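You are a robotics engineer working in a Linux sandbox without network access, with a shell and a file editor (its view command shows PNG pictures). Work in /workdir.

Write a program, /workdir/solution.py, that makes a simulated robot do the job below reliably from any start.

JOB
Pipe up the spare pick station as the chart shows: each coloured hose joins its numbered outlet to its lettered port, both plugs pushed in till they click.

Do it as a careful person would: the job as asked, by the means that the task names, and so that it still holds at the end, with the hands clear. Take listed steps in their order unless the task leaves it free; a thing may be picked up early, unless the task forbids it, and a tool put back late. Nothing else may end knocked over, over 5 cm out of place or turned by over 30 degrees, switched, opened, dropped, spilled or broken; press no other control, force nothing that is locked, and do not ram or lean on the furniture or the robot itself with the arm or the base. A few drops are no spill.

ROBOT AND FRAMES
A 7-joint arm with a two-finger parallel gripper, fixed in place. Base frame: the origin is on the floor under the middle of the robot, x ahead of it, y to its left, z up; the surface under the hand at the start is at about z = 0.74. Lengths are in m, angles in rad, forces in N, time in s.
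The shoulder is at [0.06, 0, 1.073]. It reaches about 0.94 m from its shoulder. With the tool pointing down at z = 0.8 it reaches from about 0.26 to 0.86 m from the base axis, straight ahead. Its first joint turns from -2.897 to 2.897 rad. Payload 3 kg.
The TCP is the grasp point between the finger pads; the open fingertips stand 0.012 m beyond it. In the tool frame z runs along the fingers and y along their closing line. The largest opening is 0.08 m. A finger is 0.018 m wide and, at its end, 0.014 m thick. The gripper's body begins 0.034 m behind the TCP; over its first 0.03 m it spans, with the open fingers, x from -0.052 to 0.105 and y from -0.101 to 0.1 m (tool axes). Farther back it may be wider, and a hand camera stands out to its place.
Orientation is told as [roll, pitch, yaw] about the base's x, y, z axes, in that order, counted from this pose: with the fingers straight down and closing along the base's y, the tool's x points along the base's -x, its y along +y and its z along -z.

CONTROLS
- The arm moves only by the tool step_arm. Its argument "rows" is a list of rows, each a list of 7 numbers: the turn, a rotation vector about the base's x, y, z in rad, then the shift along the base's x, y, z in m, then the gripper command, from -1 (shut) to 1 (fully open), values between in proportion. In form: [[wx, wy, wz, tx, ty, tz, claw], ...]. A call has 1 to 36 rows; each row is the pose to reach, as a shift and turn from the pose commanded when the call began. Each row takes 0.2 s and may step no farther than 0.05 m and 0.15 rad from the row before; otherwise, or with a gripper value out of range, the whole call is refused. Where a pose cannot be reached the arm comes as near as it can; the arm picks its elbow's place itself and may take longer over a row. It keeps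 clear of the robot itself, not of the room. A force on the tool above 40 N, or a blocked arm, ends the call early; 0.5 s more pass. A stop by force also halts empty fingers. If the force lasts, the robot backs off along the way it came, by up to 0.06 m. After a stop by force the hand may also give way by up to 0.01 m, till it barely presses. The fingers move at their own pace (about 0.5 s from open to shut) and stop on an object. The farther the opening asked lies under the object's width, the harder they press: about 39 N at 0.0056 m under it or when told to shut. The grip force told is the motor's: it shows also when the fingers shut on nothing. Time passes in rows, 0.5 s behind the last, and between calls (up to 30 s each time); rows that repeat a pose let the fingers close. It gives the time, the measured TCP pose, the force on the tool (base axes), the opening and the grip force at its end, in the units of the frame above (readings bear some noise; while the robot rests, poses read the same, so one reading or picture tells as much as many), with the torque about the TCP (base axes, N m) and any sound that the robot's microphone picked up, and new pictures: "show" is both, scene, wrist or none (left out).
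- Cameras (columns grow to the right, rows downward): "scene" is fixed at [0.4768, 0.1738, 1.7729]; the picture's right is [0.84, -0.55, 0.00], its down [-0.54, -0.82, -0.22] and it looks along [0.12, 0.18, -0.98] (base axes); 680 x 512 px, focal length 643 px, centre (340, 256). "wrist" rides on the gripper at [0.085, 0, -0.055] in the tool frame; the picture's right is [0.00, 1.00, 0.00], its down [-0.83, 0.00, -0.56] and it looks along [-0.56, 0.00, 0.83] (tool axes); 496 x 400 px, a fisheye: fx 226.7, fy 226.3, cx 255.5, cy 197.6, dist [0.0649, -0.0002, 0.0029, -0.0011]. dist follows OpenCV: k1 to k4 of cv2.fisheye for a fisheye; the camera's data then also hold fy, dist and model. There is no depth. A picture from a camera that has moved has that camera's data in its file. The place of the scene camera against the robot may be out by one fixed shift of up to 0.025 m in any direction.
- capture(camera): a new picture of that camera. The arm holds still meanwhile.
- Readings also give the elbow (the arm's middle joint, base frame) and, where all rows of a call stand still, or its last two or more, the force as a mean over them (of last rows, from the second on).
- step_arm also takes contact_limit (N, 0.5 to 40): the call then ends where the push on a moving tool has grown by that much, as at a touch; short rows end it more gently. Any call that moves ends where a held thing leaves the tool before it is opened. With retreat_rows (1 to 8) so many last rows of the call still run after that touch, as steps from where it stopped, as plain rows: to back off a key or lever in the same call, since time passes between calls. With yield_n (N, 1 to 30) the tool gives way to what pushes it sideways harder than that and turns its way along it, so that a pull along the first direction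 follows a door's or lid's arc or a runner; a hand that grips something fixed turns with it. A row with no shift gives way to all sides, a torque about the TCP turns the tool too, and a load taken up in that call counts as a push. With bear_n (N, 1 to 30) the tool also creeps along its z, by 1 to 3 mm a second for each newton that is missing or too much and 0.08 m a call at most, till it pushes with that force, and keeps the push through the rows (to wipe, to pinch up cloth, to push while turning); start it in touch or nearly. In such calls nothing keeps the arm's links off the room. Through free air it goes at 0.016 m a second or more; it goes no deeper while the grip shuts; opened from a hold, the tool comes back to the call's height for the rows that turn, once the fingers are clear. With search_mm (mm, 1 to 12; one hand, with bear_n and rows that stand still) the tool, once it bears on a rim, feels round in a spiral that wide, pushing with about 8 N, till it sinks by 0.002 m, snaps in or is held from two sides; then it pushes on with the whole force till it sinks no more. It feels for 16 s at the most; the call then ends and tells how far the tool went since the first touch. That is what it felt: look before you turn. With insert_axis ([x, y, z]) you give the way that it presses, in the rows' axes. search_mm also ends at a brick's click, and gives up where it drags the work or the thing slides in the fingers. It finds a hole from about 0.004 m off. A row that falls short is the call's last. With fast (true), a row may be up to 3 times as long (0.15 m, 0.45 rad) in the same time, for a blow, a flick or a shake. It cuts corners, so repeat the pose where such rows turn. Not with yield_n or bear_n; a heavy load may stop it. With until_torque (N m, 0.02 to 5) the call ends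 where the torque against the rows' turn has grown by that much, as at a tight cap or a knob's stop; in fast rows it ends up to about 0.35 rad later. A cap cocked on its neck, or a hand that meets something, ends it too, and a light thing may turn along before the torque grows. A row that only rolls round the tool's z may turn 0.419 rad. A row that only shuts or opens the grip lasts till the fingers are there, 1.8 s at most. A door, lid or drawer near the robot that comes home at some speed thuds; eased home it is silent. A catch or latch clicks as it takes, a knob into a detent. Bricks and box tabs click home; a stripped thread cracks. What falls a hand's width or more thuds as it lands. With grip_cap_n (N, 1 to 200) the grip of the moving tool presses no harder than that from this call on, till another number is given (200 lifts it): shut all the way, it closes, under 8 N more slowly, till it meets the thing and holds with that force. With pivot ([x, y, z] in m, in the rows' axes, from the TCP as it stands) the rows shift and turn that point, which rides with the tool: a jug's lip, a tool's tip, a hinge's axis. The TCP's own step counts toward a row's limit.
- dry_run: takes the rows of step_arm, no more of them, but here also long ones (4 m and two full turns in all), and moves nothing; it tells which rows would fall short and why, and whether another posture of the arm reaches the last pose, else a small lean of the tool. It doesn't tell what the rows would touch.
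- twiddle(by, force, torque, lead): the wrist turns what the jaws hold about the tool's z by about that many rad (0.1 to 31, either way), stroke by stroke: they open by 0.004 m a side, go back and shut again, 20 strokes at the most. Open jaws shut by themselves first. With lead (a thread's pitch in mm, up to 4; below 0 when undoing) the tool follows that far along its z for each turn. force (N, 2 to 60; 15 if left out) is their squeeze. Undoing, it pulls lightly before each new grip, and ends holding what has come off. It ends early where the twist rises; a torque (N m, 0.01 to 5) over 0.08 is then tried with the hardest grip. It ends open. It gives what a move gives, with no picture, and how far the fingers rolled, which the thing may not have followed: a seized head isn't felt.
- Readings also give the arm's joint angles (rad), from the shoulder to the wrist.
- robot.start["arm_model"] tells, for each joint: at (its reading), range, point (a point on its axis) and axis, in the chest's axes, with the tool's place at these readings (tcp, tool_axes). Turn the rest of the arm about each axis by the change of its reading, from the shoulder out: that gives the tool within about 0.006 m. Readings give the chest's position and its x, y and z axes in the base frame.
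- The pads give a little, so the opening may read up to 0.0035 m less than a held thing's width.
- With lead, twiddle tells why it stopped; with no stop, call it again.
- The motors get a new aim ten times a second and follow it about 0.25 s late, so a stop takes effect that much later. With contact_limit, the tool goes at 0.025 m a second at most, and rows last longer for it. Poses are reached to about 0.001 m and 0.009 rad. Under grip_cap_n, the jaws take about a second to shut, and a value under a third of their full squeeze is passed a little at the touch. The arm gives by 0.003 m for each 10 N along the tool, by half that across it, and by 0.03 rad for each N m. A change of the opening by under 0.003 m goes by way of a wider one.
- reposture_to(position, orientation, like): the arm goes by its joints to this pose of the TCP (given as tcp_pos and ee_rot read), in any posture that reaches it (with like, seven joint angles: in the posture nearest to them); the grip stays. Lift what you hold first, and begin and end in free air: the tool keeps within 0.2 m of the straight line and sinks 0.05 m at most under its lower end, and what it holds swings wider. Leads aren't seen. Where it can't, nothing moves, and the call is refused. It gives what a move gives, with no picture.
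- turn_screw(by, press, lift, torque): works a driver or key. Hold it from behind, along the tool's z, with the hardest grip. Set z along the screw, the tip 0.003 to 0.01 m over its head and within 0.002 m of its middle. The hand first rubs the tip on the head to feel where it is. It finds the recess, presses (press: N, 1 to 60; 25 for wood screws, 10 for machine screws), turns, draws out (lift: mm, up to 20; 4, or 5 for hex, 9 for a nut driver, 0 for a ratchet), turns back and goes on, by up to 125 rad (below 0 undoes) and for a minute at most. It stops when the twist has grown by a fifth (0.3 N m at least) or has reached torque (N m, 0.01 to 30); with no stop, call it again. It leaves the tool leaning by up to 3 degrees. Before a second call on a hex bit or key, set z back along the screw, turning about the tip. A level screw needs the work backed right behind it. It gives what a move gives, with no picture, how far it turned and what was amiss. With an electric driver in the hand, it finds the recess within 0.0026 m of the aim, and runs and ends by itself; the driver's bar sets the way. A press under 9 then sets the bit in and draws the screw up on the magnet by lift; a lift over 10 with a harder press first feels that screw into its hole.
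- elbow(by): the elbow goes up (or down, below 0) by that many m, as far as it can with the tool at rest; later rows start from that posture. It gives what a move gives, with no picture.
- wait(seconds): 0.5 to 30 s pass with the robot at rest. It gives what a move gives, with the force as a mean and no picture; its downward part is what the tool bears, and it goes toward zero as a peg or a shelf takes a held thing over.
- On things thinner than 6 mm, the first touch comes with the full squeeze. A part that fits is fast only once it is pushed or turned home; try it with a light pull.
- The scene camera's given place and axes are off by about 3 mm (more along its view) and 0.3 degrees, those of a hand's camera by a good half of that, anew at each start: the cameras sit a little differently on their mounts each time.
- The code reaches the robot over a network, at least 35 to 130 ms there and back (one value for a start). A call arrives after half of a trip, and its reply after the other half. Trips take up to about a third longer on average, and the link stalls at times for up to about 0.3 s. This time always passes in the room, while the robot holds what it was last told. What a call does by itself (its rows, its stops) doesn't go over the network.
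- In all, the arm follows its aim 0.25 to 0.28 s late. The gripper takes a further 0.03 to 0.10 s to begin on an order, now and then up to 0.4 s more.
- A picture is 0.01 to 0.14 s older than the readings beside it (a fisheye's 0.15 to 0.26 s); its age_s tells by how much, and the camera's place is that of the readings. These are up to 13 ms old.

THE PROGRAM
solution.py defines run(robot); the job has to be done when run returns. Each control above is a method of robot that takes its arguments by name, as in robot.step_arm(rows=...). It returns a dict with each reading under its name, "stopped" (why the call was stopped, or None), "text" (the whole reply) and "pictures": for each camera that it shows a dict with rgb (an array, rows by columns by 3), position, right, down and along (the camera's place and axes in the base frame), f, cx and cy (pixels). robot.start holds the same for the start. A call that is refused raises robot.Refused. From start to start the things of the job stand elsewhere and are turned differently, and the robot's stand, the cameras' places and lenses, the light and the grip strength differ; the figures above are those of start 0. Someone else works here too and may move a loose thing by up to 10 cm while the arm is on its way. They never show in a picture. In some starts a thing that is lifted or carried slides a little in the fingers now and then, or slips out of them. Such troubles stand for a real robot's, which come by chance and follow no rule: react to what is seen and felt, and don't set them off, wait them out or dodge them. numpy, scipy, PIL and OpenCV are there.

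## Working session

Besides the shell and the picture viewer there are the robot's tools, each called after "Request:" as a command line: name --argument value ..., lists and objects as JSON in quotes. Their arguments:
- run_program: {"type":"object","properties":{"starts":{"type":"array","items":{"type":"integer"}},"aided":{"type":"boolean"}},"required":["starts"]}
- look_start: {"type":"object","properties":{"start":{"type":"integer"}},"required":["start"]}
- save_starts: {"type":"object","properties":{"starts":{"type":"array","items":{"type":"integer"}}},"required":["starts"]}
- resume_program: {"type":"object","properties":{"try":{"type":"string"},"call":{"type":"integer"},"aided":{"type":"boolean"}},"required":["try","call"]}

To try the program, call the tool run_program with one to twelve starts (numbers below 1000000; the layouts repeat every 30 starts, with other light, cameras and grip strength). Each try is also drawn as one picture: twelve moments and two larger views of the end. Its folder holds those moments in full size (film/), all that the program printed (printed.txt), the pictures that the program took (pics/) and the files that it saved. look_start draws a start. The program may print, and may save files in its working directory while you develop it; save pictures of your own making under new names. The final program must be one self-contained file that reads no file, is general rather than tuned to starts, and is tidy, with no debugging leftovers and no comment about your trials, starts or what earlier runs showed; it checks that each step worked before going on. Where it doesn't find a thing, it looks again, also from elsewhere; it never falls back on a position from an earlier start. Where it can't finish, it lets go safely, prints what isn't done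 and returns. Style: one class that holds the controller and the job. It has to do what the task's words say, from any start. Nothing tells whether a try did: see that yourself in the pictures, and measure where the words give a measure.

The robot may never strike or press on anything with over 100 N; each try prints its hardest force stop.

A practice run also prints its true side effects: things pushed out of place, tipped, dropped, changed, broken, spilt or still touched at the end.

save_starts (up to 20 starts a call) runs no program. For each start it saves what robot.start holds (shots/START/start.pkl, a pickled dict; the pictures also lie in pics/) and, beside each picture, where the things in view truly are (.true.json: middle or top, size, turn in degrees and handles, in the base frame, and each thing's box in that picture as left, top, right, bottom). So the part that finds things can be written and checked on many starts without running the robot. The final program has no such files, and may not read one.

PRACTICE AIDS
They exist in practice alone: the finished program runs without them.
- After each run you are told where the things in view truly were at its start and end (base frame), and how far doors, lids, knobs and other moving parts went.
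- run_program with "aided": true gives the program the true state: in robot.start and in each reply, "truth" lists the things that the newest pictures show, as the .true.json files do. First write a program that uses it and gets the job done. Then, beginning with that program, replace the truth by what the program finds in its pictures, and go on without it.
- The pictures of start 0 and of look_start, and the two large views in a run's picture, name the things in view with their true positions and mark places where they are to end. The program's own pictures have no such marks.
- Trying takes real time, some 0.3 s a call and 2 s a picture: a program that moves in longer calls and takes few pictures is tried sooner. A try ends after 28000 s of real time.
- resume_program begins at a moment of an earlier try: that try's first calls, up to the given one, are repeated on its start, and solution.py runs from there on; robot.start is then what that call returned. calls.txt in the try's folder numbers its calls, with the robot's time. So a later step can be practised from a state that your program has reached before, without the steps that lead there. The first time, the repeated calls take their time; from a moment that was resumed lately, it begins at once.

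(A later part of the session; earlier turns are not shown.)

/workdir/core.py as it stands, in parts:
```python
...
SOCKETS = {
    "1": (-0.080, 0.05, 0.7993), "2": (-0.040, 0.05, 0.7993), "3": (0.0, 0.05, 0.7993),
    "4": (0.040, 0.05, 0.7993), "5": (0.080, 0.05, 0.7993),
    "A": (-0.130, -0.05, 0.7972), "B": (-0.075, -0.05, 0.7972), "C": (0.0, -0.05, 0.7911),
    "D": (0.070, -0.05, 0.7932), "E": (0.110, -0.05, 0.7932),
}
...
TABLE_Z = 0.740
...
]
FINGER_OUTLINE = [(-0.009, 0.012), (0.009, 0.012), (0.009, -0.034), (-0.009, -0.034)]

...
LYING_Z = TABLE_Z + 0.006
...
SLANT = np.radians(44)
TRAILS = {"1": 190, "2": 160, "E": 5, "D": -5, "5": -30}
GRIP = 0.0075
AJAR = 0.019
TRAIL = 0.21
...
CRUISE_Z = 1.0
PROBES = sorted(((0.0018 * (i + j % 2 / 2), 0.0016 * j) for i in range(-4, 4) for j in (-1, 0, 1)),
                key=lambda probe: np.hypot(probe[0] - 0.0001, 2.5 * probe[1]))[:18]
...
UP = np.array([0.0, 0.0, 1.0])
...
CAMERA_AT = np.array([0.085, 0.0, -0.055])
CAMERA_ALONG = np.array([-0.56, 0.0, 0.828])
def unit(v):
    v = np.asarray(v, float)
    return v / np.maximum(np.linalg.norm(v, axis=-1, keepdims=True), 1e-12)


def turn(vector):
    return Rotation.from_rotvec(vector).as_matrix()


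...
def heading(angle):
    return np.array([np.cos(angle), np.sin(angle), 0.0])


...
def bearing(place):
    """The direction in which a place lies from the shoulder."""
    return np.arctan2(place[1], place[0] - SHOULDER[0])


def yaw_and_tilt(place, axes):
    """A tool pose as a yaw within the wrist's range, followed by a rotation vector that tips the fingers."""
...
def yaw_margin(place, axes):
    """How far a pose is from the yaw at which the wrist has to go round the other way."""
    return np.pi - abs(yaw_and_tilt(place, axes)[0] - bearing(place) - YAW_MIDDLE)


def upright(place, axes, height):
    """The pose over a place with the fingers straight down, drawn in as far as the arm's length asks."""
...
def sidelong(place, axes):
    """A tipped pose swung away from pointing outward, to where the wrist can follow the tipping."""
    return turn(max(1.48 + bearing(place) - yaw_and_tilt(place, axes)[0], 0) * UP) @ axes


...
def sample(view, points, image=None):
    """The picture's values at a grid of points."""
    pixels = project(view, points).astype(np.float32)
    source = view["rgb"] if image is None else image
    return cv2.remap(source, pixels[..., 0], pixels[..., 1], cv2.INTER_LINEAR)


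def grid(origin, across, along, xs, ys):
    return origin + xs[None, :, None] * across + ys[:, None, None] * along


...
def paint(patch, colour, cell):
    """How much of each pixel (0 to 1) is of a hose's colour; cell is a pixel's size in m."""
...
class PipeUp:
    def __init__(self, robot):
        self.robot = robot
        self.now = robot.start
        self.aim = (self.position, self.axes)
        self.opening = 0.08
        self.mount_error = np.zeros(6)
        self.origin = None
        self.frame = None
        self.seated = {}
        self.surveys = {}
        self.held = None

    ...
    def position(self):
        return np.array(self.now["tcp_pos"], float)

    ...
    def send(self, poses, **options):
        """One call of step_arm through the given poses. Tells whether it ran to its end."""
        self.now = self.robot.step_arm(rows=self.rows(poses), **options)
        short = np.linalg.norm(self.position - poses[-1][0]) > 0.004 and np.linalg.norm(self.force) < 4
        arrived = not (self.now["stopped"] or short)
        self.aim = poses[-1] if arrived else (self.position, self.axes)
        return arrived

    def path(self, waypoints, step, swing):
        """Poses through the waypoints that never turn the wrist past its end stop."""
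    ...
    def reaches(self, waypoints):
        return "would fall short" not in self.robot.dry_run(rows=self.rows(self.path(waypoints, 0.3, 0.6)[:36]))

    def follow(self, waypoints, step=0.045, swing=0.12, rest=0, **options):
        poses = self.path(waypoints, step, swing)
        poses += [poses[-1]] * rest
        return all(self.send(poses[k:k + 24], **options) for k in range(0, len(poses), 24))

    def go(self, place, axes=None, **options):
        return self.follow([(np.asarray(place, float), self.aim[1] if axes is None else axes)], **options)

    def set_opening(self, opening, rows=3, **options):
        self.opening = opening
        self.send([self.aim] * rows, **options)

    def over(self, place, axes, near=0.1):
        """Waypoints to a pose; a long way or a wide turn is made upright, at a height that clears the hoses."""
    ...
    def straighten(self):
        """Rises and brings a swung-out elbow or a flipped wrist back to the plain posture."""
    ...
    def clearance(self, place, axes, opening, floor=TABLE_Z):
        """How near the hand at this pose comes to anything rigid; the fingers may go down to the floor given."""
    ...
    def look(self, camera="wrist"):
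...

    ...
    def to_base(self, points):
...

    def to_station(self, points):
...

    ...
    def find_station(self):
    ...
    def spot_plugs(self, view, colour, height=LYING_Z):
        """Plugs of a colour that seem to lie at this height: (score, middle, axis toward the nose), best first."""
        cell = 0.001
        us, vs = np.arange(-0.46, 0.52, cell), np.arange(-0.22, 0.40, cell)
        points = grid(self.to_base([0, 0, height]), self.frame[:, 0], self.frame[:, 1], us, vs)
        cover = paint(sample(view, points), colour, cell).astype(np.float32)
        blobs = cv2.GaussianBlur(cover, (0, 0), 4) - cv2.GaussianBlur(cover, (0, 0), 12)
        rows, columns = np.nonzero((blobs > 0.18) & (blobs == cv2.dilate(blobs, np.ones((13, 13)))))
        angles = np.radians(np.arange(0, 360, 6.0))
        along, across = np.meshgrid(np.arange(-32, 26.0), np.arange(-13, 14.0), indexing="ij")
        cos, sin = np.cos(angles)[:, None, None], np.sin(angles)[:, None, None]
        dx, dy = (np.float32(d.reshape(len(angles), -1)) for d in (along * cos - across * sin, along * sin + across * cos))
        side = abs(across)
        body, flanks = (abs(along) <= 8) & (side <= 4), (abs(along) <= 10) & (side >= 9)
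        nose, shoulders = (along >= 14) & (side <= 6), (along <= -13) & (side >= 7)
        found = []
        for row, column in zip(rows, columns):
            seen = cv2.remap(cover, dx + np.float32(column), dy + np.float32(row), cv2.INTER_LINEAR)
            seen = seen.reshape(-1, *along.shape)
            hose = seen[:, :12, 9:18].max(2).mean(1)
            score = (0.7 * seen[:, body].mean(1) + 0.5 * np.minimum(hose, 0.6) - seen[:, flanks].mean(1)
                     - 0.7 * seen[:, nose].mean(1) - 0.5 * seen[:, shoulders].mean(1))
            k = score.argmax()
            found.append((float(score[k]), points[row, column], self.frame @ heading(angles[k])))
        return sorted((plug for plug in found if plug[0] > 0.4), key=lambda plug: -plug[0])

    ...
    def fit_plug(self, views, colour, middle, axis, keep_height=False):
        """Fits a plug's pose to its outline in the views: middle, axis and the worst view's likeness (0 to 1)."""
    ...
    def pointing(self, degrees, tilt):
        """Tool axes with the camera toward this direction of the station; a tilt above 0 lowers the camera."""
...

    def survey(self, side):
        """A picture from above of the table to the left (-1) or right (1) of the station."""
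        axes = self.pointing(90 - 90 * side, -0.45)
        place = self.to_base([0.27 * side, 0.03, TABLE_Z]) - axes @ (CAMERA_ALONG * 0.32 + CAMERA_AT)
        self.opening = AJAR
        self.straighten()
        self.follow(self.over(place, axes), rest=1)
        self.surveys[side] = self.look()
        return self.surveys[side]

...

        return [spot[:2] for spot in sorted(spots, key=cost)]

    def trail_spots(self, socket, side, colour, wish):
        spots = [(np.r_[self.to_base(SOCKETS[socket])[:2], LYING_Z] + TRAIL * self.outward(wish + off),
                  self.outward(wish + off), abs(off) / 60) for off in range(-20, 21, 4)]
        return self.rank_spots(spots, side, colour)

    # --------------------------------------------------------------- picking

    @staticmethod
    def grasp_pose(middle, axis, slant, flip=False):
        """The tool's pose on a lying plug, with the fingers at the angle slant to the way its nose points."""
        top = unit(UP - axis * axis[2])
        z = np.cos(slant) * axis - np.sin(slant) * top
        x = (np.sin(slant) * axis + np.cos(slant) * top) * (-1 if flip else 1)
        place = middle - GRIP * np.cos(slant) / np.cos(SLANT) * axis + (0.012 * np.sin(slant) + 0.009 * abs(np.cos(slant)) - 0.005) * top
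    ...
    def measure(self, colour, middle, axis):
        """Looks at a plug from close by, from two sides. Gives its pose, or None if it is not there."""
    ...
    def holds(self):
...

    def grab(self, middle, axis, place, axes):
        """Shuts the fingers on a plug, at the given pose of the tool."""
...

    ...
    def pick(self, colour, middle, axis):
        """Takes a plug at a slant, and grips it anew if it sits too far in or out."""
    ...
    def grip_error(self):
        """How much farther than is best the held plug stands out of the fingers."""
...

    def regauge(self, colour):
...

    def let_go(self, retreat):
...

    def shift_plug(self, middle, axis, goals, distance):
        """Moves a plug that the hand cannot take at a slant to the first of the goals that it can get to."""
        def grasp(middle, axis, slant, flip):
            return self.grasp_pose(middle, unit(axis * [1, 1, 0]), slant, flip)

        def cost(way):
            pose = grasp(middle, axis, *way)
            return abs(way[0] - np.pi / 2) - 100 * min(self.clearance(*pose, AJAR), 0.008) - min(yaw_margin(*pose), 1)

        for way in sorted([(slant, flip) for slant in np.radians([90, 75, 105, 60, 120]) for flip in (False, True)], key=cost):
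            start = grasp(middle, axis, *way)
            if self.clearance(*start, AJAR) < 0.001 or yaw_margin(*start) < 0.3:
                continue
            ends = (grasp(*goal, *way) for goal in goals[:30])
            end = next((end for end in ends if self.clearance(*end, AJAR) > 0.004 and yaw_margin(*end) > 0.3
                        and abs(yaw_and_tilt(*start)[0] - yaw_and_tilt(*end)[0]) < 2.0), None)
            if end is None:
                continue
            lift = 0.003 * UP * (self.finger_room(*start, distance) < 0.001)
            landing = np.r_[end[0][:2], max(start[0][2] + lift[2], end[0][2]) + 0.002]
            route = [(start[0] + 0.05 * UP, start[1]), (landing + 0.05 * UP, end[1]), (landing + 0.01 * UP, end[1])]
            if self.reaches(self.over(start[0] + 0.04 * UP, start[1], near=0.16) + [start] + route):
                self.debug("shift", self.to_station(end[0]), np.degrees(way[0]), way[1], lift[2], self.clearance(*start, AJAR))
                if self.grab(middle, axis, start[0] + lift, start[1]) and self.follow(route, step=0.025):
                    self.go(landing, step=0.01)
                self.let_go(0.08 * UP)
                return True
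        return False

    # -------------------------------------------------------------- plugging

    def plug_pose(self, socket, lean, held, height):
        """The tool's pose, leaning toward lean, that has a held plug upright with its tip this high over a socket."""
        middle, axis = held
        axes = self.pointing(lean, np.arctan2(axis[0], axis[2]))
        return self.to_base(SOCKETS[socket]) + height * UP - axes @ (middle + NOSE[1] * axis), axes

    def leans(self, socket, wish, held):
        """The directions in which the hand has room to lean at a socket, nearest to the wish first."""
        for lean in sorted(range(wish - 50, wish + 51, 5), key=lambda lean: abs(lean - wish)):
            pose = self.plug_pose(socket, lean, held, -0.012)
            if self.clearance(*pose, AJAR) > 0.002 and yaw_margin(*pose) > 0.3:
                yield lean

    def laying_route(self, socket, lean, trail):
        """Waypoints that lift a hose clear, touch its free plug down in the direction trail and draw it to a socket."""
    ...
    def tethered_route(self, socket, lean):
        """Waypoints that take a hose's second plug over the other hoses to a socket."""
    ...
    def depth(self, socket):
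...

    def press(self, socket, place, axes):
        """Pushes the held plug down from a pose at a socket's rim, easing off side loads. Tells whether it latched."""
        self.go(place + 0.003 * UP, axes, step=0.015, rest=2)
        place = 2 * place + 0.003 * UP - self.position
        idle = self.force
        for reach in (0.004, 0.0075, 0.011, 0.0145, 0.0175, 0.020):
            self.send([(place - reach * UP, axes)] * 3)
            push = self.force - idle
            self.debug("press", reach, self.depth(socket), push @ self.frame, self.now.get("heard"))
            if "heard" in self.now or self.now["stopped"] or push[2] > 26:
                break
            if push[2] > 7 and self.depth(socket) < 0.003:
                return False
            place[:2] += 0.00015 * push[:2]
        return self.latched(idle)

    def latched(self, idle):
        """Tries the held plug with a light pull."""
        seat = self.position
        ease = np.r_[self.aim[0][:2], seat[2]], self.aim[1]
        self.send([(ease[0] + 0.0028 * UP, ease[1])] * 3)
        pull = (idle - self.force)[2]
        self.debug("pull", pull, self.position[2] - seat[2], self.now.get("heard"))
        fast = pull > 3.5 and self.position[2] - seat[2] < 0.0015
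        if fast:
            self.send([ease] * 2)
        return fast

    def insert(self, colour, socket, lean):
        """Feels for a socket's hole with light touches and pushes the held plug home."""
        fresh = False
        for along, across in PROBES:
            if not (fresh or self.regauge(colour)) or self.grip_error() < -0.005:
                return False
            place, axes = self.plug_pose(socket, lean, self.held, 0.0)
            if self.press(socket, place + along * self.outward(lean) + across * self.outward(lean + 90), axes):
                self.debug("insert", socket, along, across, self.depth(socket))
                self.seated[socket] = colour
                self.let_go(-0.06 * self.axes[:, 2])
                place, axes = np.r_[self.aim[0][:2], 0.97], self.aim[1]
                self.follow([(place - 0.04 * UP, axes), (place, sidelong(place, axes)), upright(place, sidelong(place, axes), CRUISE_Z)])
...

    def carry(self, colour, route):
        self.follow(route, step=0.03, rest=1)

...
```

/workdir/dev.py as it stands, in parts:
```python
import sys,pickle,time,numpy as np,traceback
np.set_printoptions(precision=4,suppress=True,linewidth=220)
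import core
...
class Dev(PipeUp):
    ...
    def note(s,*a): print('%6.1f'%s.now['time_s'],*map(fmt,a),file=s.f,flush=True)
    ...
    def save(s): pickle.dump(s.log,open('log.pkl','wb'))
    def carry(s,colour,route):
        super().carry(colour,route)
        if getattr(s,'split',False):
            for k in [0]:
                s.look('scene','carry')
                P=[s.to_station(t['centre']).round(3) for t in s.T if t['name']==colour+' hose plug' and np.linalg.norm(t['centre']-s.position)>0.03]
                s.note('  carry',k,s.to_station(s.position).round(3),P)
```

View /workdir/v/b.png

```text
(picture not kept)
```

```bash
cd /workdir
python - <<'E'
import pickle,json,glob,numpy as np
np.set_printoptions(precision=3,suppress=True,linewidth=200)
from core import *
C=pickle.load(open('coarse.pkl','rb'))
for s in range(30):
    o=np.array([C[s][1][1],C[s][1][2],0]); F=turn([0,0,-np.pi/4])
    for c in ['scene','wrist']:
        T=[t for t in json.load(open(f'shots/{s}/pics/000_{c}.true.json'))['things'] if 'hose' not in t['name']]
        for t in T: print(s,c,t['name'],(np.array(t['centre'])-o)@F,t.get('size'),t.get('yaw'),t.get('tilt'))
E
python ex3.py
```

```text
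2 scene control box [ 0.486 -0.093  0.765] [0.08, 0.022, 0.051] -48.0 0
2 wrist control box [ 0.486 -0.093  0.765] [0.08, 0.022, 0.051] -48.0 0
4 scene piping chart [0.073 0.36  0.873] [0.42, 0.193, 0.265] -55.0 0
4 wrist piping chart [0.073 0.36  0.873] [0.42, 0.193, 0.265] -55.0 0
5 scene control box [ 0.482 -0.091  0.765] [0.08, 0.022, 0.051] -48.0 0
5 wrist control box [ 0.482 -0.091  0.765] [0.08, 0.022, 0.051] -48.0 0
6 scene folded teal t-shirt [-0.624  0.071  0.788] [0.286, 0.372, 0.02] -45.0 0
6 wrist folded teal t-shirt [-0.624  0.071  0.788] [0.286, 0.372, 0.02] -45.0 0
11 scene piping chart [-0.038  0.345  0.873] [0.42, 0.193, 0.265] -45.0 0
11 wrist piping chart [-0.038  0.345  0.873] [0.42, 0.193, 0.265] -45.0 0
12 scene piping chart [0.018 0.361 0.873] [0.42, 0.193, 0.265] -44.0 0
12 wrist piping chart [0.018 0.361 0.873] [0.42, 0.193, 0.265] -44.0 0
15 scene control box [ 0.484 -0.094  0.765] [0.08, 0.022, 0.051] -48.0 0
15 wrist control box [ 0.484 -0.094  0.765] [0.08, 0.022, 0.051] -48.0 0
16 scene piping chart [0.114 0.356 0.873] [0.42, 0.193, 0.265] -54.0 0
16 wrist piping chart [0.114 0.356 0.873] [0.42, 0.193, 0.265] -54.0 0
17 scene folded teal t-shirt [-0.624  0.064  0.788] [0.286, 0.372, 0.02] -45.0 0
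17 wrist folded teal t-shirt [-0.624  0.064  0.788] [0.286, 0.372, 0.02] -45.0 0
18 scene control box [ 0.48  -0.09   0.765] [0.08, 0.022, 0.051] -48.0 0
18 wrist control box [ 0.48  -0.09   0.765] [0.08, 0.022, 0.051] -48.0 0
22 scene piping chart [-0.059  0.358  0.873] [0.42, 0.193, 0.265] -38.0 0
22 wrist piping chart [-0.059  0.358  0.873] [0.42, 0.193, 0.265] -38.0 0
23 scene piping chart [0.006 0.35  0.873] [0.42, 0.193, 0.265] -35.0 0
23 wrist piping chart [0.006 0.35  0.873] [0.42, 0.193, 0.265] -35.0 0
25 scene piping chart [-0.047  0.364  0.873] [0.42, 0.193, 0.265] -47.0 0
25 wrist piping chart [-0.047  0.364  0.873] [0.42, 0.193, 0.265] -47.0 0
26 scene control box [ 0.483 -0.09   0.765] [0.08, 0.022, 0.051] -48.0 0
26 wrist control box [ 0.483 -0.09   0.765] [0.08, 0.022, 0.051] -48.0 0
27 scene folded teal t-shirt [-0.629  0.073  0.788] [0.286, 0.372, 0.02] -45.0 0
27 wrist folded teal t-shirt [-0.629  0.073  0.788] [0.286, 0.372, 0.02] -45.0 0
28 scene control box [ 0.485 -0.091  0.765] [0.08, 0.022, 0.051] -48.0 0
28 wrist control box [ 0.485 -0.091  0.765] [0.08, 0.022, 0.051] -48.0 0
 0 | blu vn Sf73 | red Sn Sf87 | gre vn vf83 | yel vn vf83 | bla Sn vf77 
 1 | blu vn Sf78 | red Sn Sf85 | gre vn -f87 | yel vn vf80 | bla Sn -f85 
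 2 | blu vn Sf64 | red Sn -f80 | gre vn vf66 | yel vn vf68 | bla Sn Sf67 
 3 | blu vn Sf73 | red Sn Sf81 | gre vn -f88 | yel vn Sf78 | bla Sn -f81 
 4 | blu Sn -f76 | red Sn Sf79 | gre vn vf74 | yel vn Sf73 | bla vn Sf67 
 5 | blu vn Sf61 | red Sn vf66 | gre vn -f66 | yel Sn Sf73 | bla vn Sf57 
 6 | blu vn Sf70 | red Sn Sf81 | gre vn -f75 | yel vn -f79 | bla Sn Sf69 
 7 | blu vn Sf63 | red -n Sf77 | gre vn -f71 | yel vn vf72 | bla vn Sf63 
 8 | blu vn Sf55 | red Sn Sf73 | gre vn vf60 | yel vn vf67 | bla Sn Sf56 
 9 | blu vn Sf56 | red Sn Sf72 | gre vn vf60 | yel vn -f72 | bla vn -f66 
10 | blu vn Sf65 | red Sn Sf73 | gre vn vf71 | yel vn -f78 | bla Sn Sf67 
11 | blu vn vf63 | red Sn -f79 | gre vn -f70 | yel Sn vf67 | bla Sn -f71 
12 | blu vn Sf57 | red Sn -f76 | gre vn -f68 | yel vn Sf66 | bla Sn Sf60 
13 | blu Sn -f79 | red Sn Sf85 | gre vn vf74 | yel Sn vf78 | bla Sn -f80 
14 | blu vn Sf73 | red Sn Sf82 | gre vn -f83 | yel vn Sf78 | bla Sn vf76 
15 | blu vn Sf76 | red Sn Sf86 | gre vn vf78 | yel vn vf77 | bla vn Sf71 
16 | blu vn Sf60 | red -n Sf67 | gre vn -f68 | yel vn vf65 | bla Sn -f64 
17 | blu vn Sf56 | red Sn Sf74 | gre vn vf59 | yel Sn -f74 | bla Sn Sf58 
18 | blu vn vf61 | red Sn -f76 | gre vn -f75 | yel Sn Sf66 | bla vn Sf65 
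19 | blu Sn -f64 | red Sn Sf72 | gre vn vf61 | yel vn vf65 | bla Sn Sf59 
20 | blu vn Sf63 | red -n Sf79 | gre vn -f68 | yel vn Sf78 | bla Sn Sf61 
21 | blu vn Sf67 | red Sn -f87 | gre -n -f76 | yel vn vf74 | bla Sn -f76 
22 | blu vn Sf58 | red Sn -f73 | gre vn -f67 | yel vn Sf70 | bla Sn Sf60 
23 | blu vn Sf64 | red Sn Sf75 | gre vn vf67 | yel Sn -f77 | bla Sn -f71 
24 | blu vn -f69 | red Sn Sf71 | gre vn vf63 | yel vn Sf64 | bla vn vf57 
25 | blu vn Sf71 | red Sn -f81 | gre vn -f76 | yel vn -f81 | bla Sn Sf74 
26 | blu Sn -f82 | red Sn Sf82 | gre vn -f84 | yel vn Sf79 | bla vn vf74 
27 | blu vn vf72 | red Sn Sf85 | gre vn vf74 | yel -n Sf77 | bla Sn -f83 
28 | blu vn Sf70 | red Sn -f81 | gre vn -f77 | yel vn Sf75 | bla Sn -f78 
29 | blu vn vf71 | red Sn vf74 | gre vn vf76 | yel vn Sf78 | bla Sn -f80 
```

View /workdir/v/a.png

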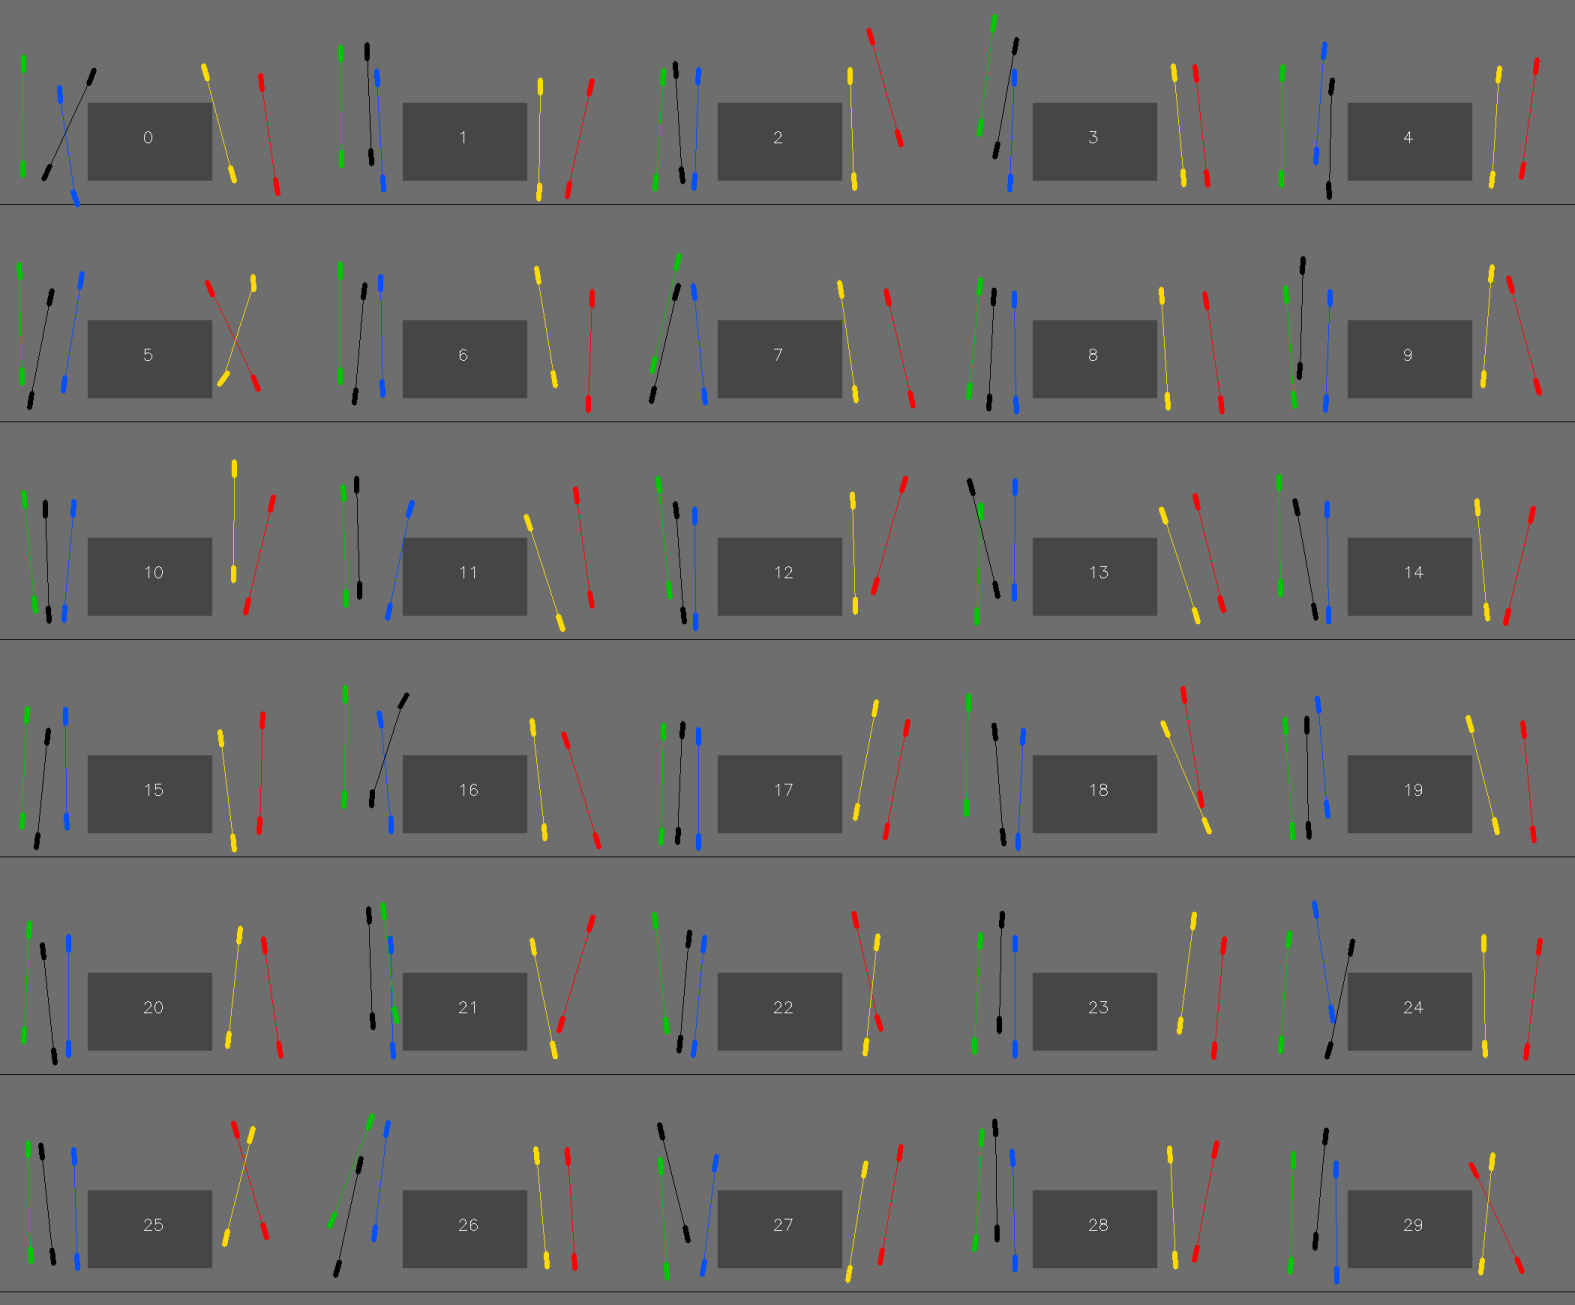

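```bash
cd /workdir && cp core.py core_v2.py && python - <<'E'
s=open('core.py').read()
a=s.index('    def survey(self, side):'); b=s.index('    # --------------------------------------------------------------- picking')
s=s[:a]+'''    def survey(self, colour, u, v):
        """Takes a picture from above of the table round a place, and notes where hoses of other colours lie."""
        side = 1 if u > 0 else -1
        axes = self.pointing(90 - 90 * side, -0.45)
        place = self.to_base([u, v, TABLE_Z]) - axes @ (CAMERA_ALONG * 0.32 + CAMERA_AT)
        self.opening = AJAR
        self.straighten()
        self.follow(self.over(place, axes), rest=1)
        view = self.look()
        patch = sample(view, grid(self.to_base([0, 0, TABLE_Z + 0.003]), *self.frame.T[:2], MAP_US, MAP_VS))
        others = [other for other in CHART if other != colour and other not in self.seated.values()]
        taken = sum((paint(patch, other, MAP_CELL) > 0.4 for other in others), np.zeros(patch.shape[:2]))
        room = cv2.distanceTransform(np.uint8(taken == 0), cv2.DIST_L2, 3) * MAP_CELL
        self.room_map[:, MAP_US * side > 0] = np.minimum(room, 1)[:, MAP_US * side > 0]
        return view

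    def room(self, points):
        """How near points on the table come to the hoses of other colours."""
        columns, rows = np.rint((self.to_station(points)[:, :2] - [MAP_US[0], MAP_VS[0]]) / MAP_CELL).astype(int).T
        return self.room_map[np.clip(rows, 0, len(MAP_VS) - 1), np.clip(columns, 0, len(MAP_US) - 1)].min(initial=1.0)

    def loose_plugs(self, colour, side):
        """Yields the loose plugs of a colour as (middle, axis), looking from one place after the other."""
        tried = []
        for u, v in SURVEYS:
            view = self.survey(colour, u * side, v)
            plugs = []
            for _, middle, axis in self.spot_plugs(view, colour)[:6]:
                across = self.to_station(middle)[0] * np.sign(u * side)
                if 0.15 < across < (0.44 if u * side > 0 else 0.385):
                    middle, axis, likeness = self.fit_plug([view], colour, middle, axis, keep_height=True)
                    if likeness > 0.8 and all(np.linalg.norm(middle - other) > 0.015 for other in tried):
                        plugs.append((middle, axis))
            self.debug("plugs", colour, u * side, v, [(self.to_station(m)[:2], (a @ self.frame)[:2]) for m, a in plugs])
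            for plug in sorted(plugs, key=lambda plug: (min(self.awkwardness(*plug), 1), self.to_station(plug[0])[1])):
                plug = self.measure(colour, *plug)
                if plug is not None:
                    tried.append(plug[0])
                    yield plug

    def awkwardness(self, middle, axis):
        """How hard it is to take a plug that lies so at a slant: 0 is easy, and from 1 on it is not to be tried."""
        place, axes = self.grasp_pose(middle, axis, SLANT)
        outward = axes[:, 2] @ heading(bearing(place))
        return max(np.interp(self.clearance(place, axes, AJAR), [-0.1, 0.003, 0.012], [10, 1, 0]),
                   np.interp(outward, [0.41, 0.57, 1.0], [0, 1, 3]),
                   np.interp(yaw_margin(place, axes), [0, 0.3, 0.5], [2, 1, 0]),
                   np.interp(self.finger_room(place, axes), [0, 0.001, 0.012], [1.5, 0.8, 0]))

    def finger_room(self, place, axes):
        """How far the tips of the fingers, standing ajar, are from other hoses on the table."""
        tips = [(x, side * (AJAR / 2 + y), 0.012) for x in (-0.008, 0, 0.008) for y in (-0.003, 0.002, 0.007, 0.012)
                for side in (-1, 1)]
        tips = place + np.array(tips) @ axes.T
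        return self.room(tips[tips[:, 2] < TABLE_Z + 0.005])

    def rank_spots(self, spots):
        """Sorts spots (middle, axis, cost) by how well a plug that lies there can be picked up for plugging."""
        def cost(spot):
            middle, axis, extra = spot
            u, v, _ = self.to_station(middle + 0.02 * axis)
            room = self.room(middle + np.outer([-0.018, -0.006, 0.006, 0.018], axis))
            return (extra + max(0.02 - room, 0) / 0.02 + 2 * self.awkwardness(middle, axis)
                    + max(-0.12 - v, -0.345 - u, u - 0.40, 0) / 0.015)

        return [spot[:2] for spot in sorted(spots, key=cost)]

    def trail_spots(self, socket, wish):
        """Places for the free plug of a hose that hangs from a socket, about in the direction wish."""
        foot = np.r_[self.to_base(SOCKETS[socket])[:2], LYING_Z]
        return self.rank_spots([(foot + TRAIL * self.outward(wish + off), self.outward(wish + off), abs(off) / 60)
                                for off in range(-20, 21, 4)])

    def lane_spots(self, middle, axis):
        """Places beside the station for a plug of a loose hose, with the nose to the front."""
        side = np.sign(self.to_station(middle)[0])
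        spots = [(self.to_base([side * u, v, LYING_Z]), self.outward(nose)) for u in np.arange(0.23, 0.37, 0.015)
                 for v in (-0.10, -0.07, -0.04, 0.0) for nose in (235, 255, 270, 285, 305)]
        return self.rank_spots([(place, nose, np.linalg.norm(place - middle) / 0.2 + 1 - nose @ axis
                                 + (1 - nose @ self.outward(270))) for place, nose in spots])

'''+s[b:]
a=s.index('    def shift_plug('); b=s.index('    # -------------------------------------------------------------- plugging')
s=s[:a]+'''    def shift_route(self, start, end, nose, loose):
        """Waypoints that move a plug; a loose hose that has to turn far is lifted clear and laid out anew."""
        swing = abs(yaw_and_tilt(*start)[0] - yaw_and_tilt(*end)[0])
        low = [(end[0] + 0.05 * UP, end[1]), (end[0] + 0.01 * UP, end[1])]
        if swing < (1.0 if loose else 2.0):
            return [(start[0] + 0.05 * UP, start[1]), *low]
        if loose:
            above = end[0] - 0.17 * nose
            return [(start[0] + 0.05 * UP, start[1]), upright(*start, 1.02), upright(above, end[1], 1.02),
                    upright(above, end[1], 0.97), *low]
        return None

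    def shift_plug(self, middle, axis, goals, loose):
        """Moves a plug that the hand cannot take at a slant to the first of the goals that it can get to."""
        def grasp(middle, axis, slant, flip):
            return self.grasp_pose(middle, unit(axis * [1, 1, 0]), slant, flip)

        def cost(way):
            pose = grasp(middle, axis, *way)
            return abs(way[0] - np.pi / 2) - 100 * min(self.clearance(*pose, AJAR), 0.008) - min(yaw_margin(*pose), 1)

        ways = sorted([(slant, flip) for slant in np.radians([90, 75, 105, 60, 120]) for flip in (False, True)], key=cost)
        for way in ways:
            start = grasp(middle, axis, *way)
            if self.clearance(*start, AJAR) < 0.001 or yaw_margin(*start) < 0.3:
                continue
            start = start[0] + 0.003 * UP * (self.finger_room(*start) < 0.001), start[1]
            for goal in goals[:12]:
                place, axes = grasp(*goal, *way)
                end = np.r_[place[:2], max(start[0][2], place[2]) + 0.002], axes
                route = self.shift_route(start, end, goal[1], loose)
                if route and self.clearance(place, axes, AJAR) > 0.004 and yaw_margin(*end) > 0.3:
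                    break
            else:
                continue
            if self.reaches(self.over(start[0] + 0.04 * UP, start[1], near=0.16) + [start] + route):
                self.debug("shift", self.to_station(goal[0])[:2], (goal[1] @ self.frame)[:2], np.degrees(way[0]), way[1], len(route), self.clearance(*start, AJAR), self.awkwardness(*goal))
                if self.grab(middle, axis, *start) and self.follow(route, step=0.025):
                    self.go(end[0], step=0.01)
                self.let_go(0.08 * UP)
                return True
        return False

'''+s[b:]
a=s.index('    def press('); 
s=s[:a]+'''    def press(self, socket, place, axes):
        """Pushes the held plug down from a pose at a socket's rim, easing off side loads. Tells whether it went in."""
        self.go(place + 0.003 * UP, axes, step=0.015, rest=2)
        place = 2 * place + 0.003 * UP - self.position
        idle = self.force
        self.clicked = False
        for reach in (0.004, 0.0075, 0.011, 0.0145, 0.0175, 0.020):
            self.send([(place - reach * UP, axes)] * 3)
            push = self.force - idle
            self.debug("press", reach, self.depth(socket), push @ self.frame, self.now.get("heard"))
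            if self.clicked or self.now["stopped"] or push[2] > 26:
                break
            if push[2] > 7 and self.depth(socket) < 0.003:
                return False
            place[:2] += 0.00015 * push[:2]
        return self.stays(idle)

    def stays(self, idle):
        """Tries the held plug with a light pull."""
        seat = self.position
        ease = np.r_[self.aim[0][:2], seat[2]], self.aim[1]
        self.send([(ease[0] + 0.0028 * UP, ease[1])] * 3)
        pull = (idle - self.force)[2]
        self.debug("pull", pull, self.position[2] - seat[2], self.now.get("heard"))
        fast = pull > 3 and self.position[2] - seat[2] < 0.0015
        if fast:
            self.send([ease] * 2)
        return fast

    def shove(self, socket):
        """Takes a plug that stands in a socket by its collar and pushes on its shoulder. Tells whether it is home."""
        axes = self.aim[1]
        mouth = self.to_base(SOCKETS[socket]) - axes @ FINGER_CORNER
        place = mouth + 0.0285 * UP
        self.set_opening(AJAR, rows=2)
        self.follow([(np.r_[self.aim[0][:2], place[2]], axes), (place, axes)], step=0.01, rest=1)
        self.set_opening(0.0)
        idle = self.force
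        for reach in np.arange(0.005, 0.023, 0.0025):
            self.send([(place - reach * UP, axes)] * 3)
            self.debug("shove", reach, (self.position - mouth)[2], (self.force - idle) @ self.frame, self.now["gripper_width"])
            if self.clicked or self.now["stopped"] or (self.force - idle)[2] > 27:
                break
        home = self.clicked or ((self.force - idle)[2] > 22 and (self.position - mouth)[2] < 0.0205)
        self.send([(np.r_[self.aim[0][:2], self.position[2]], axes)] * 2)
        return home

    def insert(self, colour, socket, lean):
        """Feels for a socket's hole with light touches and pushes the held plug in. Tells whether it found the hole."""
        fresh = False
        for along, across in PROBES:
            if not (fresh or self.regauge(colour)) or self.grip_error() < -0.007:
                return False
            place, axes = self.plug_pose(socket, lean, self.held, 0.0)
            if self.press(socket, place + along * self.outward(lean) + across * self.outward(lean + 90), axes):
                self.debug("insert", socket, along, across, self.depth(socket))
                return True
            fresh = self.depth(socket) < 0.003
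            self.go(np.r_[self.aim[0][:2], place[2] + 0.004], step=0.01)
        return False

    def withdraw(self):
        """Lets go of a plug that stands in a socket and rises clear of the hoses."""
        self.let_go(-0.06 * self.axes[:, 2])
        place, axes = np.r_[self.aim[0][:2], 0.97], self.aim[1]
        swung = sidelong(place, axes)
        self.follow([(place - 0.04 * UP, axes), (place, swung), upright(place, swung, CRUISE_Z)])

    def put_down(self, spots):
        """Lays the held plug on the first spot that the hand can get to, and lets go."""
        here = self.aim
        for spot in spots if self.holds() else []:
            place, axes = self.grasp_pose(*spot, SLANT)
            inward = unit((self.origin - place) * [1, 1, 0])
            route = [(np.r_[here[0][:2], 0.93], here[1]), upright(*here, 0.955),
                     upright(place + 0.09 * inward, axes, 0.94), (place + 0.03 * UP, axes), (place + 0.008 * UP, axes)]
            if self.reaches(route):
                self.follow(route, step=0.03)
                break
        self.let_go(0.05 * UP)

    def deliver(self, colour, socket, trail):
        """Carries the held plug to a socket and pushes it home; trail is the way to lay a loose hose's other end."""
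        for lean in self.leans(socket, self.held):
            route = self.tethered_route(socket, lean) if trail is None else self.laying_route(socket, lean, trail)
            if self.reaches(route + [self.plug_pose(socket, lean, self.held, -0.012)]):
                break
        else:
            self.let_go(0.05 * UP)
            return
        self.debug("lean", lean)
        if self.carry(colour, route) and self.insert(colour, socket, lean):
            if self.clicked or self.shove(socket) or self.shove(socket):
                self.seated[socket] = colour
            self.withdraw()
        else:
            first = CHART[colour][0]
            self.put_down(self.trail_spots(first, TRAILS[first] + 30 * (trail is not None)))

    def advance(self, colour, socket):
        """Does the next thing that brings a loose plug nearer to a socket. Tells whether there was any."""
        first = CHART[colour][0]
        loose = socket == first
        for middle, axis in self.loose_plugs(colour, np.sign(np.cos(np.radians(TRAILS[first])))):
            start = self.grasp_pose(middle, axis, SLANT)
            awkward = self.awkwardness(middle, axis)
            self.debug("gap", self.clearance(*start, AJAR), awkward)
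            trails = self.trail_spots(first, TRAILS[first])
            if awkward < 1 and self.reaches(self.over(start[0] + 0.04 * UP, start[1], near=0.16) + [start]):
                if self.pick(colour, middle, axis):
                    self.deliver(colour, socket, trails[0][1] if loose else None)
                return True
            if self.shift_plug(middle, axis, self.lane_spots(middle, axis) if loose else trails, loose):
                return True
        return False

    def plug_in(self, colour, socket):
        for _ in range(ATTEMPTS):
            if socket in self.seated or not self.advance(colour, socket):
                break
        return socket in self.seated

    def carry(self, colour, route):
        return self.follow(route, step=0.03, rest=1)

    def debug(self, *values):
        pass
'''
s=s.replace('''    def leans(self, socket, wish, held):
        """The directions in which the hand has room to lean at a socket, nearest to the wish first."""
''','''    def leans(self, socket, held):
        """The directions in which the hand has room to lean at a socket, the best first."""
        wish = LEANS[socket]
''')
s=s.replace('''TRAILS = {"1": 190''','''CHART = {"blue": "1B", "red": "2A", "green": "E3", "yellow": "D4", "black": "5C"}
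LEANS = {"1": 45, "2": 45, "A": 320, "B": 315, "E": 300, "3": 45, "D": 285, "4": 45, "5": 45, "C": 290}
SURVEYS = [(0.27, 0.03), (-0.27, 0.03), (0.22, -0.07), (-0.22, -0.07), (0.30, 0.12), (-0.30, 0.12)]
ATTEMPTS = 7
MAP_CELL = 0.001
MAP_US, MAP_VS = np.arange(-0.46, 0.52, MAP_CELL), np.arange(-0.22, 0.40, MAP_CELL)
TRAILS = {"1": 190''')
s=s.replace('''FINGER_OUTLINE = [''','''FINGER_CORNER = np.array([0.009, 0.0, 0.012])
FINGER_OUTLINE = [''')
s=s.replace('''        self.surveys = {}
        self.held = None''','''        self.room_map = np.ones((len(MAP_VS), len(MAP_US)))
        self.held = None
        self.clicked = False''')
s=s.replace('''        short = np.linalg.norm(self.position - poses[-1][0])''','''        self.clicked |= "snap" in str(self.now.get("heard"))
        short = np.linalg.norm(self.position - poses[-1][0])''')
s=s.replace('''        cell = 0.001
        us, vs = np.arange(-0.46, 0.52, cell), np.arange(-0.22, 0.40, cell)
        points = grid(self.to_base([0, 0, height]), self.frame[:, 0], self.frame[:, 1], us, vs)
        cover = paint(sample(view, points), colour, cell)''','''        points = grid(self.to_base([0, 0, height]), self.frame[:, 0], self.frame[:, 1], MAP_US, MAP_VS)
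        cover = paint(sample(view, points), colour, MAP_CELL)''')
open('core.py','w').write(s)
d=open('dev.py').read()
a=d.index('    def carry(')
d=d[:a]+'''    def carry(s,colour,route):
        r=super().carry(colour,route)
        s.look('scene','carry')
        P=[s.to_station(t['centre']).round(3) for t in s.T if t['name']==colour+' hose plug' and np.linalg.norm(t['centre']-s.position)>0.03]
        s.note('  carry',r,P)
        return r
'''
d=d.replace("np.set_printoptions(precision=4","np.set_printoptions(precision=3")
open('dev.py','w').write(d)
E
cat > sol_plan.py <<'E'
import sys; sys.path.insert(0,'/workdir')
from dev import *
def run(robot):
    a=Dev(robot)
    try: job(a,robot)
    except Exception: a.note(traceback.format_exc()[-400:])
    finally: a.save()
def job(a,robot):
    a.note(a.find_station(),a.origin,a.mount_error)
    for s in LEANS:
        col=next(c for c in CHART if s in CHART[c])
        a.note('=====',col,s)
        if not a.plug_in(col,s): break
    a.note('seated',''.join(a.seated))
    a.look('scene')
E
cp sol_plan.py solution.py; python -c "import core"; cat > t_rank.py <<'E'
from dev import *
import time
class R: pass
r=R(); r.start=pickle.load(open('shots/21/start.pkl','rb')); a=PipeUp(r)
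L=pickle.load(open('runs/022_start21/log.pkl','rb'))[-1]; a.origin,a.frame=L['origin'],L['frame']
for m,ax in (([-.25,.196,.746],72),([-.19,-.105,.746],272),([-.33,-.08,.746],265),([.21,-.1,.746],280)):
    t=time.time(); G=a.lane_spots(a.to_base(m),a.outward(ax)); print(time.time()-t)
    print([(a.to_station(g[0])[:2].round(3).tolist(),int(np.degrees(np.arctan2(*(g[1]@a.frame)[1::-1]))%360),round(float(a.awkwardness(*g)),2)) for g in G[:12]])
E
python t_rank.py
```

```text
0.2608661651611328
[([-0.245, -0.0], 305, 0.18), ([-0.26, 0.0], 305, 0.18), ([-0.23, -0.0], 305, 0.18), ([-0.245, -0.0], 285, 0.18), ([-0.26, 0.0], 285, 0.18), ([-0.23, -0.0], 285, 0.18), ([-0.245, -0.0], 270, 0.18), ([-0.26, 0.0], 270, 0.18), ([-0.275, -0.0], 270, 0.18), ([-0.245, -0.04], 305, 0.18), ([-0.26, -0.04], 305, 0.18), ([-0.23, -0.04], 305, 0.18)]
0.25922441482543945
[([-0.26, -0.1], 270, 0.18), ([-0.23, -0.04], 270, 0.18), ([-0.245, -0.07], 285, 0.18), ([-0.26, -0.07], 270, 0.18), ([-0.26, -0.1], 285, 0.18), ([-0.23, -0.07], 285, 0.23), ([-0.245, -0.04], 270, 0.18), ([-0.275, -0.1], 270, 0.18), ([-0.23, -0.04], 285, 0.18), ([-0.26, -0.07], 285, 0.18), ([-0.275, -0.07], 270, 0.18), ([-0.26, -0.04], 270, 0.18)]
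0.2594788074493408
[([-0.29, -0.07], 255, 0.18), ([-0.29, -0.1], 255, 0.18), ([-0.275, -0.07], 270, 0.18), ([-0.275, -0.1], 270, 0.18), ([-0.275, -0.07], 255, 0.18), ([-0.29, -0.04], 255, 0.18), ([-0.275, -0.1], 255, 0.18), ([-0.275, -0.04], 270, 0.18), ([-0.26, -0.07], 270, 0.18), ([-0.26, -0.1], 270, 0.18), ([-0.275, -0.04], 255, 0.18), ([-0.26, -0.04], 270, 0.18)]
0.2594890594482422
[([0.26, -0.1], 270, 0.18), ([0.26, -0.07], 270, 0.18), ([0.23, -0.07], 255, 0.18), ([0.23, -0.04], 270, 0.18), ([0.275, -0.1], 270, 0.18), ([0.245, -0.07], 255, 0.18), ([0.245, -0.04], 270, 0.18), ([0.275, -0.1], 285, 0.18), ([0.275, -0.07], 270, 0.18), ([0.26, -0.1], 255, 0.18), ([0.275, -0.07], 285, 0.18), ([0.26, -0.04], 270, 0.18)]
```

```bash
cd /workdir && python - <<'E'
s=open('core.py').read()
s=s.replace('''            return (extra + max(0.02 - room, 0) / 0.02 + 2 * self.awkwardness(middle, axis)
                    + max(-0.12 - v, -0.345 - u, u - 0.40, 0) / 0.015)''','''            awkward = sum(self.awkwardness(middle, turn(spring * UP) @ axis) for spring in (-0.2, 0, 0.2))
            return extra + awkward + max(0.02 - room, 0) / 0.02 + max(-0.12 - v, -0.345 - u, u - 0.40, 0) / 0.015''')
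open('core.py','w').write(s)
E
python t_rank.py
```

```text
0.8629693984985352
[([-0.245, -0.0], 305, 0.18), ([-0.26, 0.0], 305, 0.18), ([-0.23, -0.0], 305, 0.18), ([-0.245, -0.0], 285, 0.18), ([-0.26, 0.0], 285, 0.18), ([-0.245, -0.0], 270, 0.18), ([-0.26, 0.0], 270, 0.18), ([-0.245, -0.04], 305, 0.18), ([-0.26, -0.04], 305, 0.18), ([-0.23, -0.0], 285, 0.18), ([-0.23, -0.04], 305, 0.18), ([-0.26, 0.0], 255, 0.18)]
0.8591573238372803
[([-0.26, -0.1], 285, 0.18), ([-0.23, -0.04], 285, 0.18), ([-0.26, -0.07], 285, 0.18), ([-0.245, -0.04], 285, 0.18), ([-0.26, -0.04], 285, 0.18), ([-0.26, -0.04], 270, 0.18), ([-0.245, -0.0], 270, 0.18), ([-0.23, -0.07], 305, 0.18), ([-0.275, -0.04], 255, 0.18), ([-0.245, -0.1], 305, 0.18), ([-0.26, 0.0], 270, 0.18), ([-0.245, -0.0], 285, 0.18)]
0.8625781536102295
[([-0.275, -0.04], 255, 0.18), ([-0.26, -0.07], 285, 0.18), ([-0.26, -0.1], 285, 0.18), ([-0.305, -0.07], 235, 0.18), ([-0.26, -0.04], 285, 0.18), ([-0.26, -0.04], 270, 0.18), ([-0.305, -0.1], 235, 0.18), ([-0.29, -0.07], 235, 0.18), ([-0.275, -0.0], 255, 0.18), ([-0.26, 0.0], 270, 0.18), ([-0.29, -0.1], 235, 0.18), ([-0.275, -0.07], 270, 0.18)]
0.8569216728210449
[([0.275, -0.1], 270, 0.18), ([0.275, -0.1], 285, 0.18), ([0.275, -0.07], 270, 0.18), ([0.26, -0.1], 255, 0.18), ([0.29, -0.1], 270, 0.18), ([0.26, -0.07], 255, 0.18), ([0.29, -0.1], 285, 0.18), ([0.29, -0.07], 270, 0.18), ([0.23, -0.04], 255, 0.18), ([0.275, -0.1], 255, 0.18), ([0.275, -0.04], 270, 0.18), ([0.29, -0.07], 285, 0.18)]
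```

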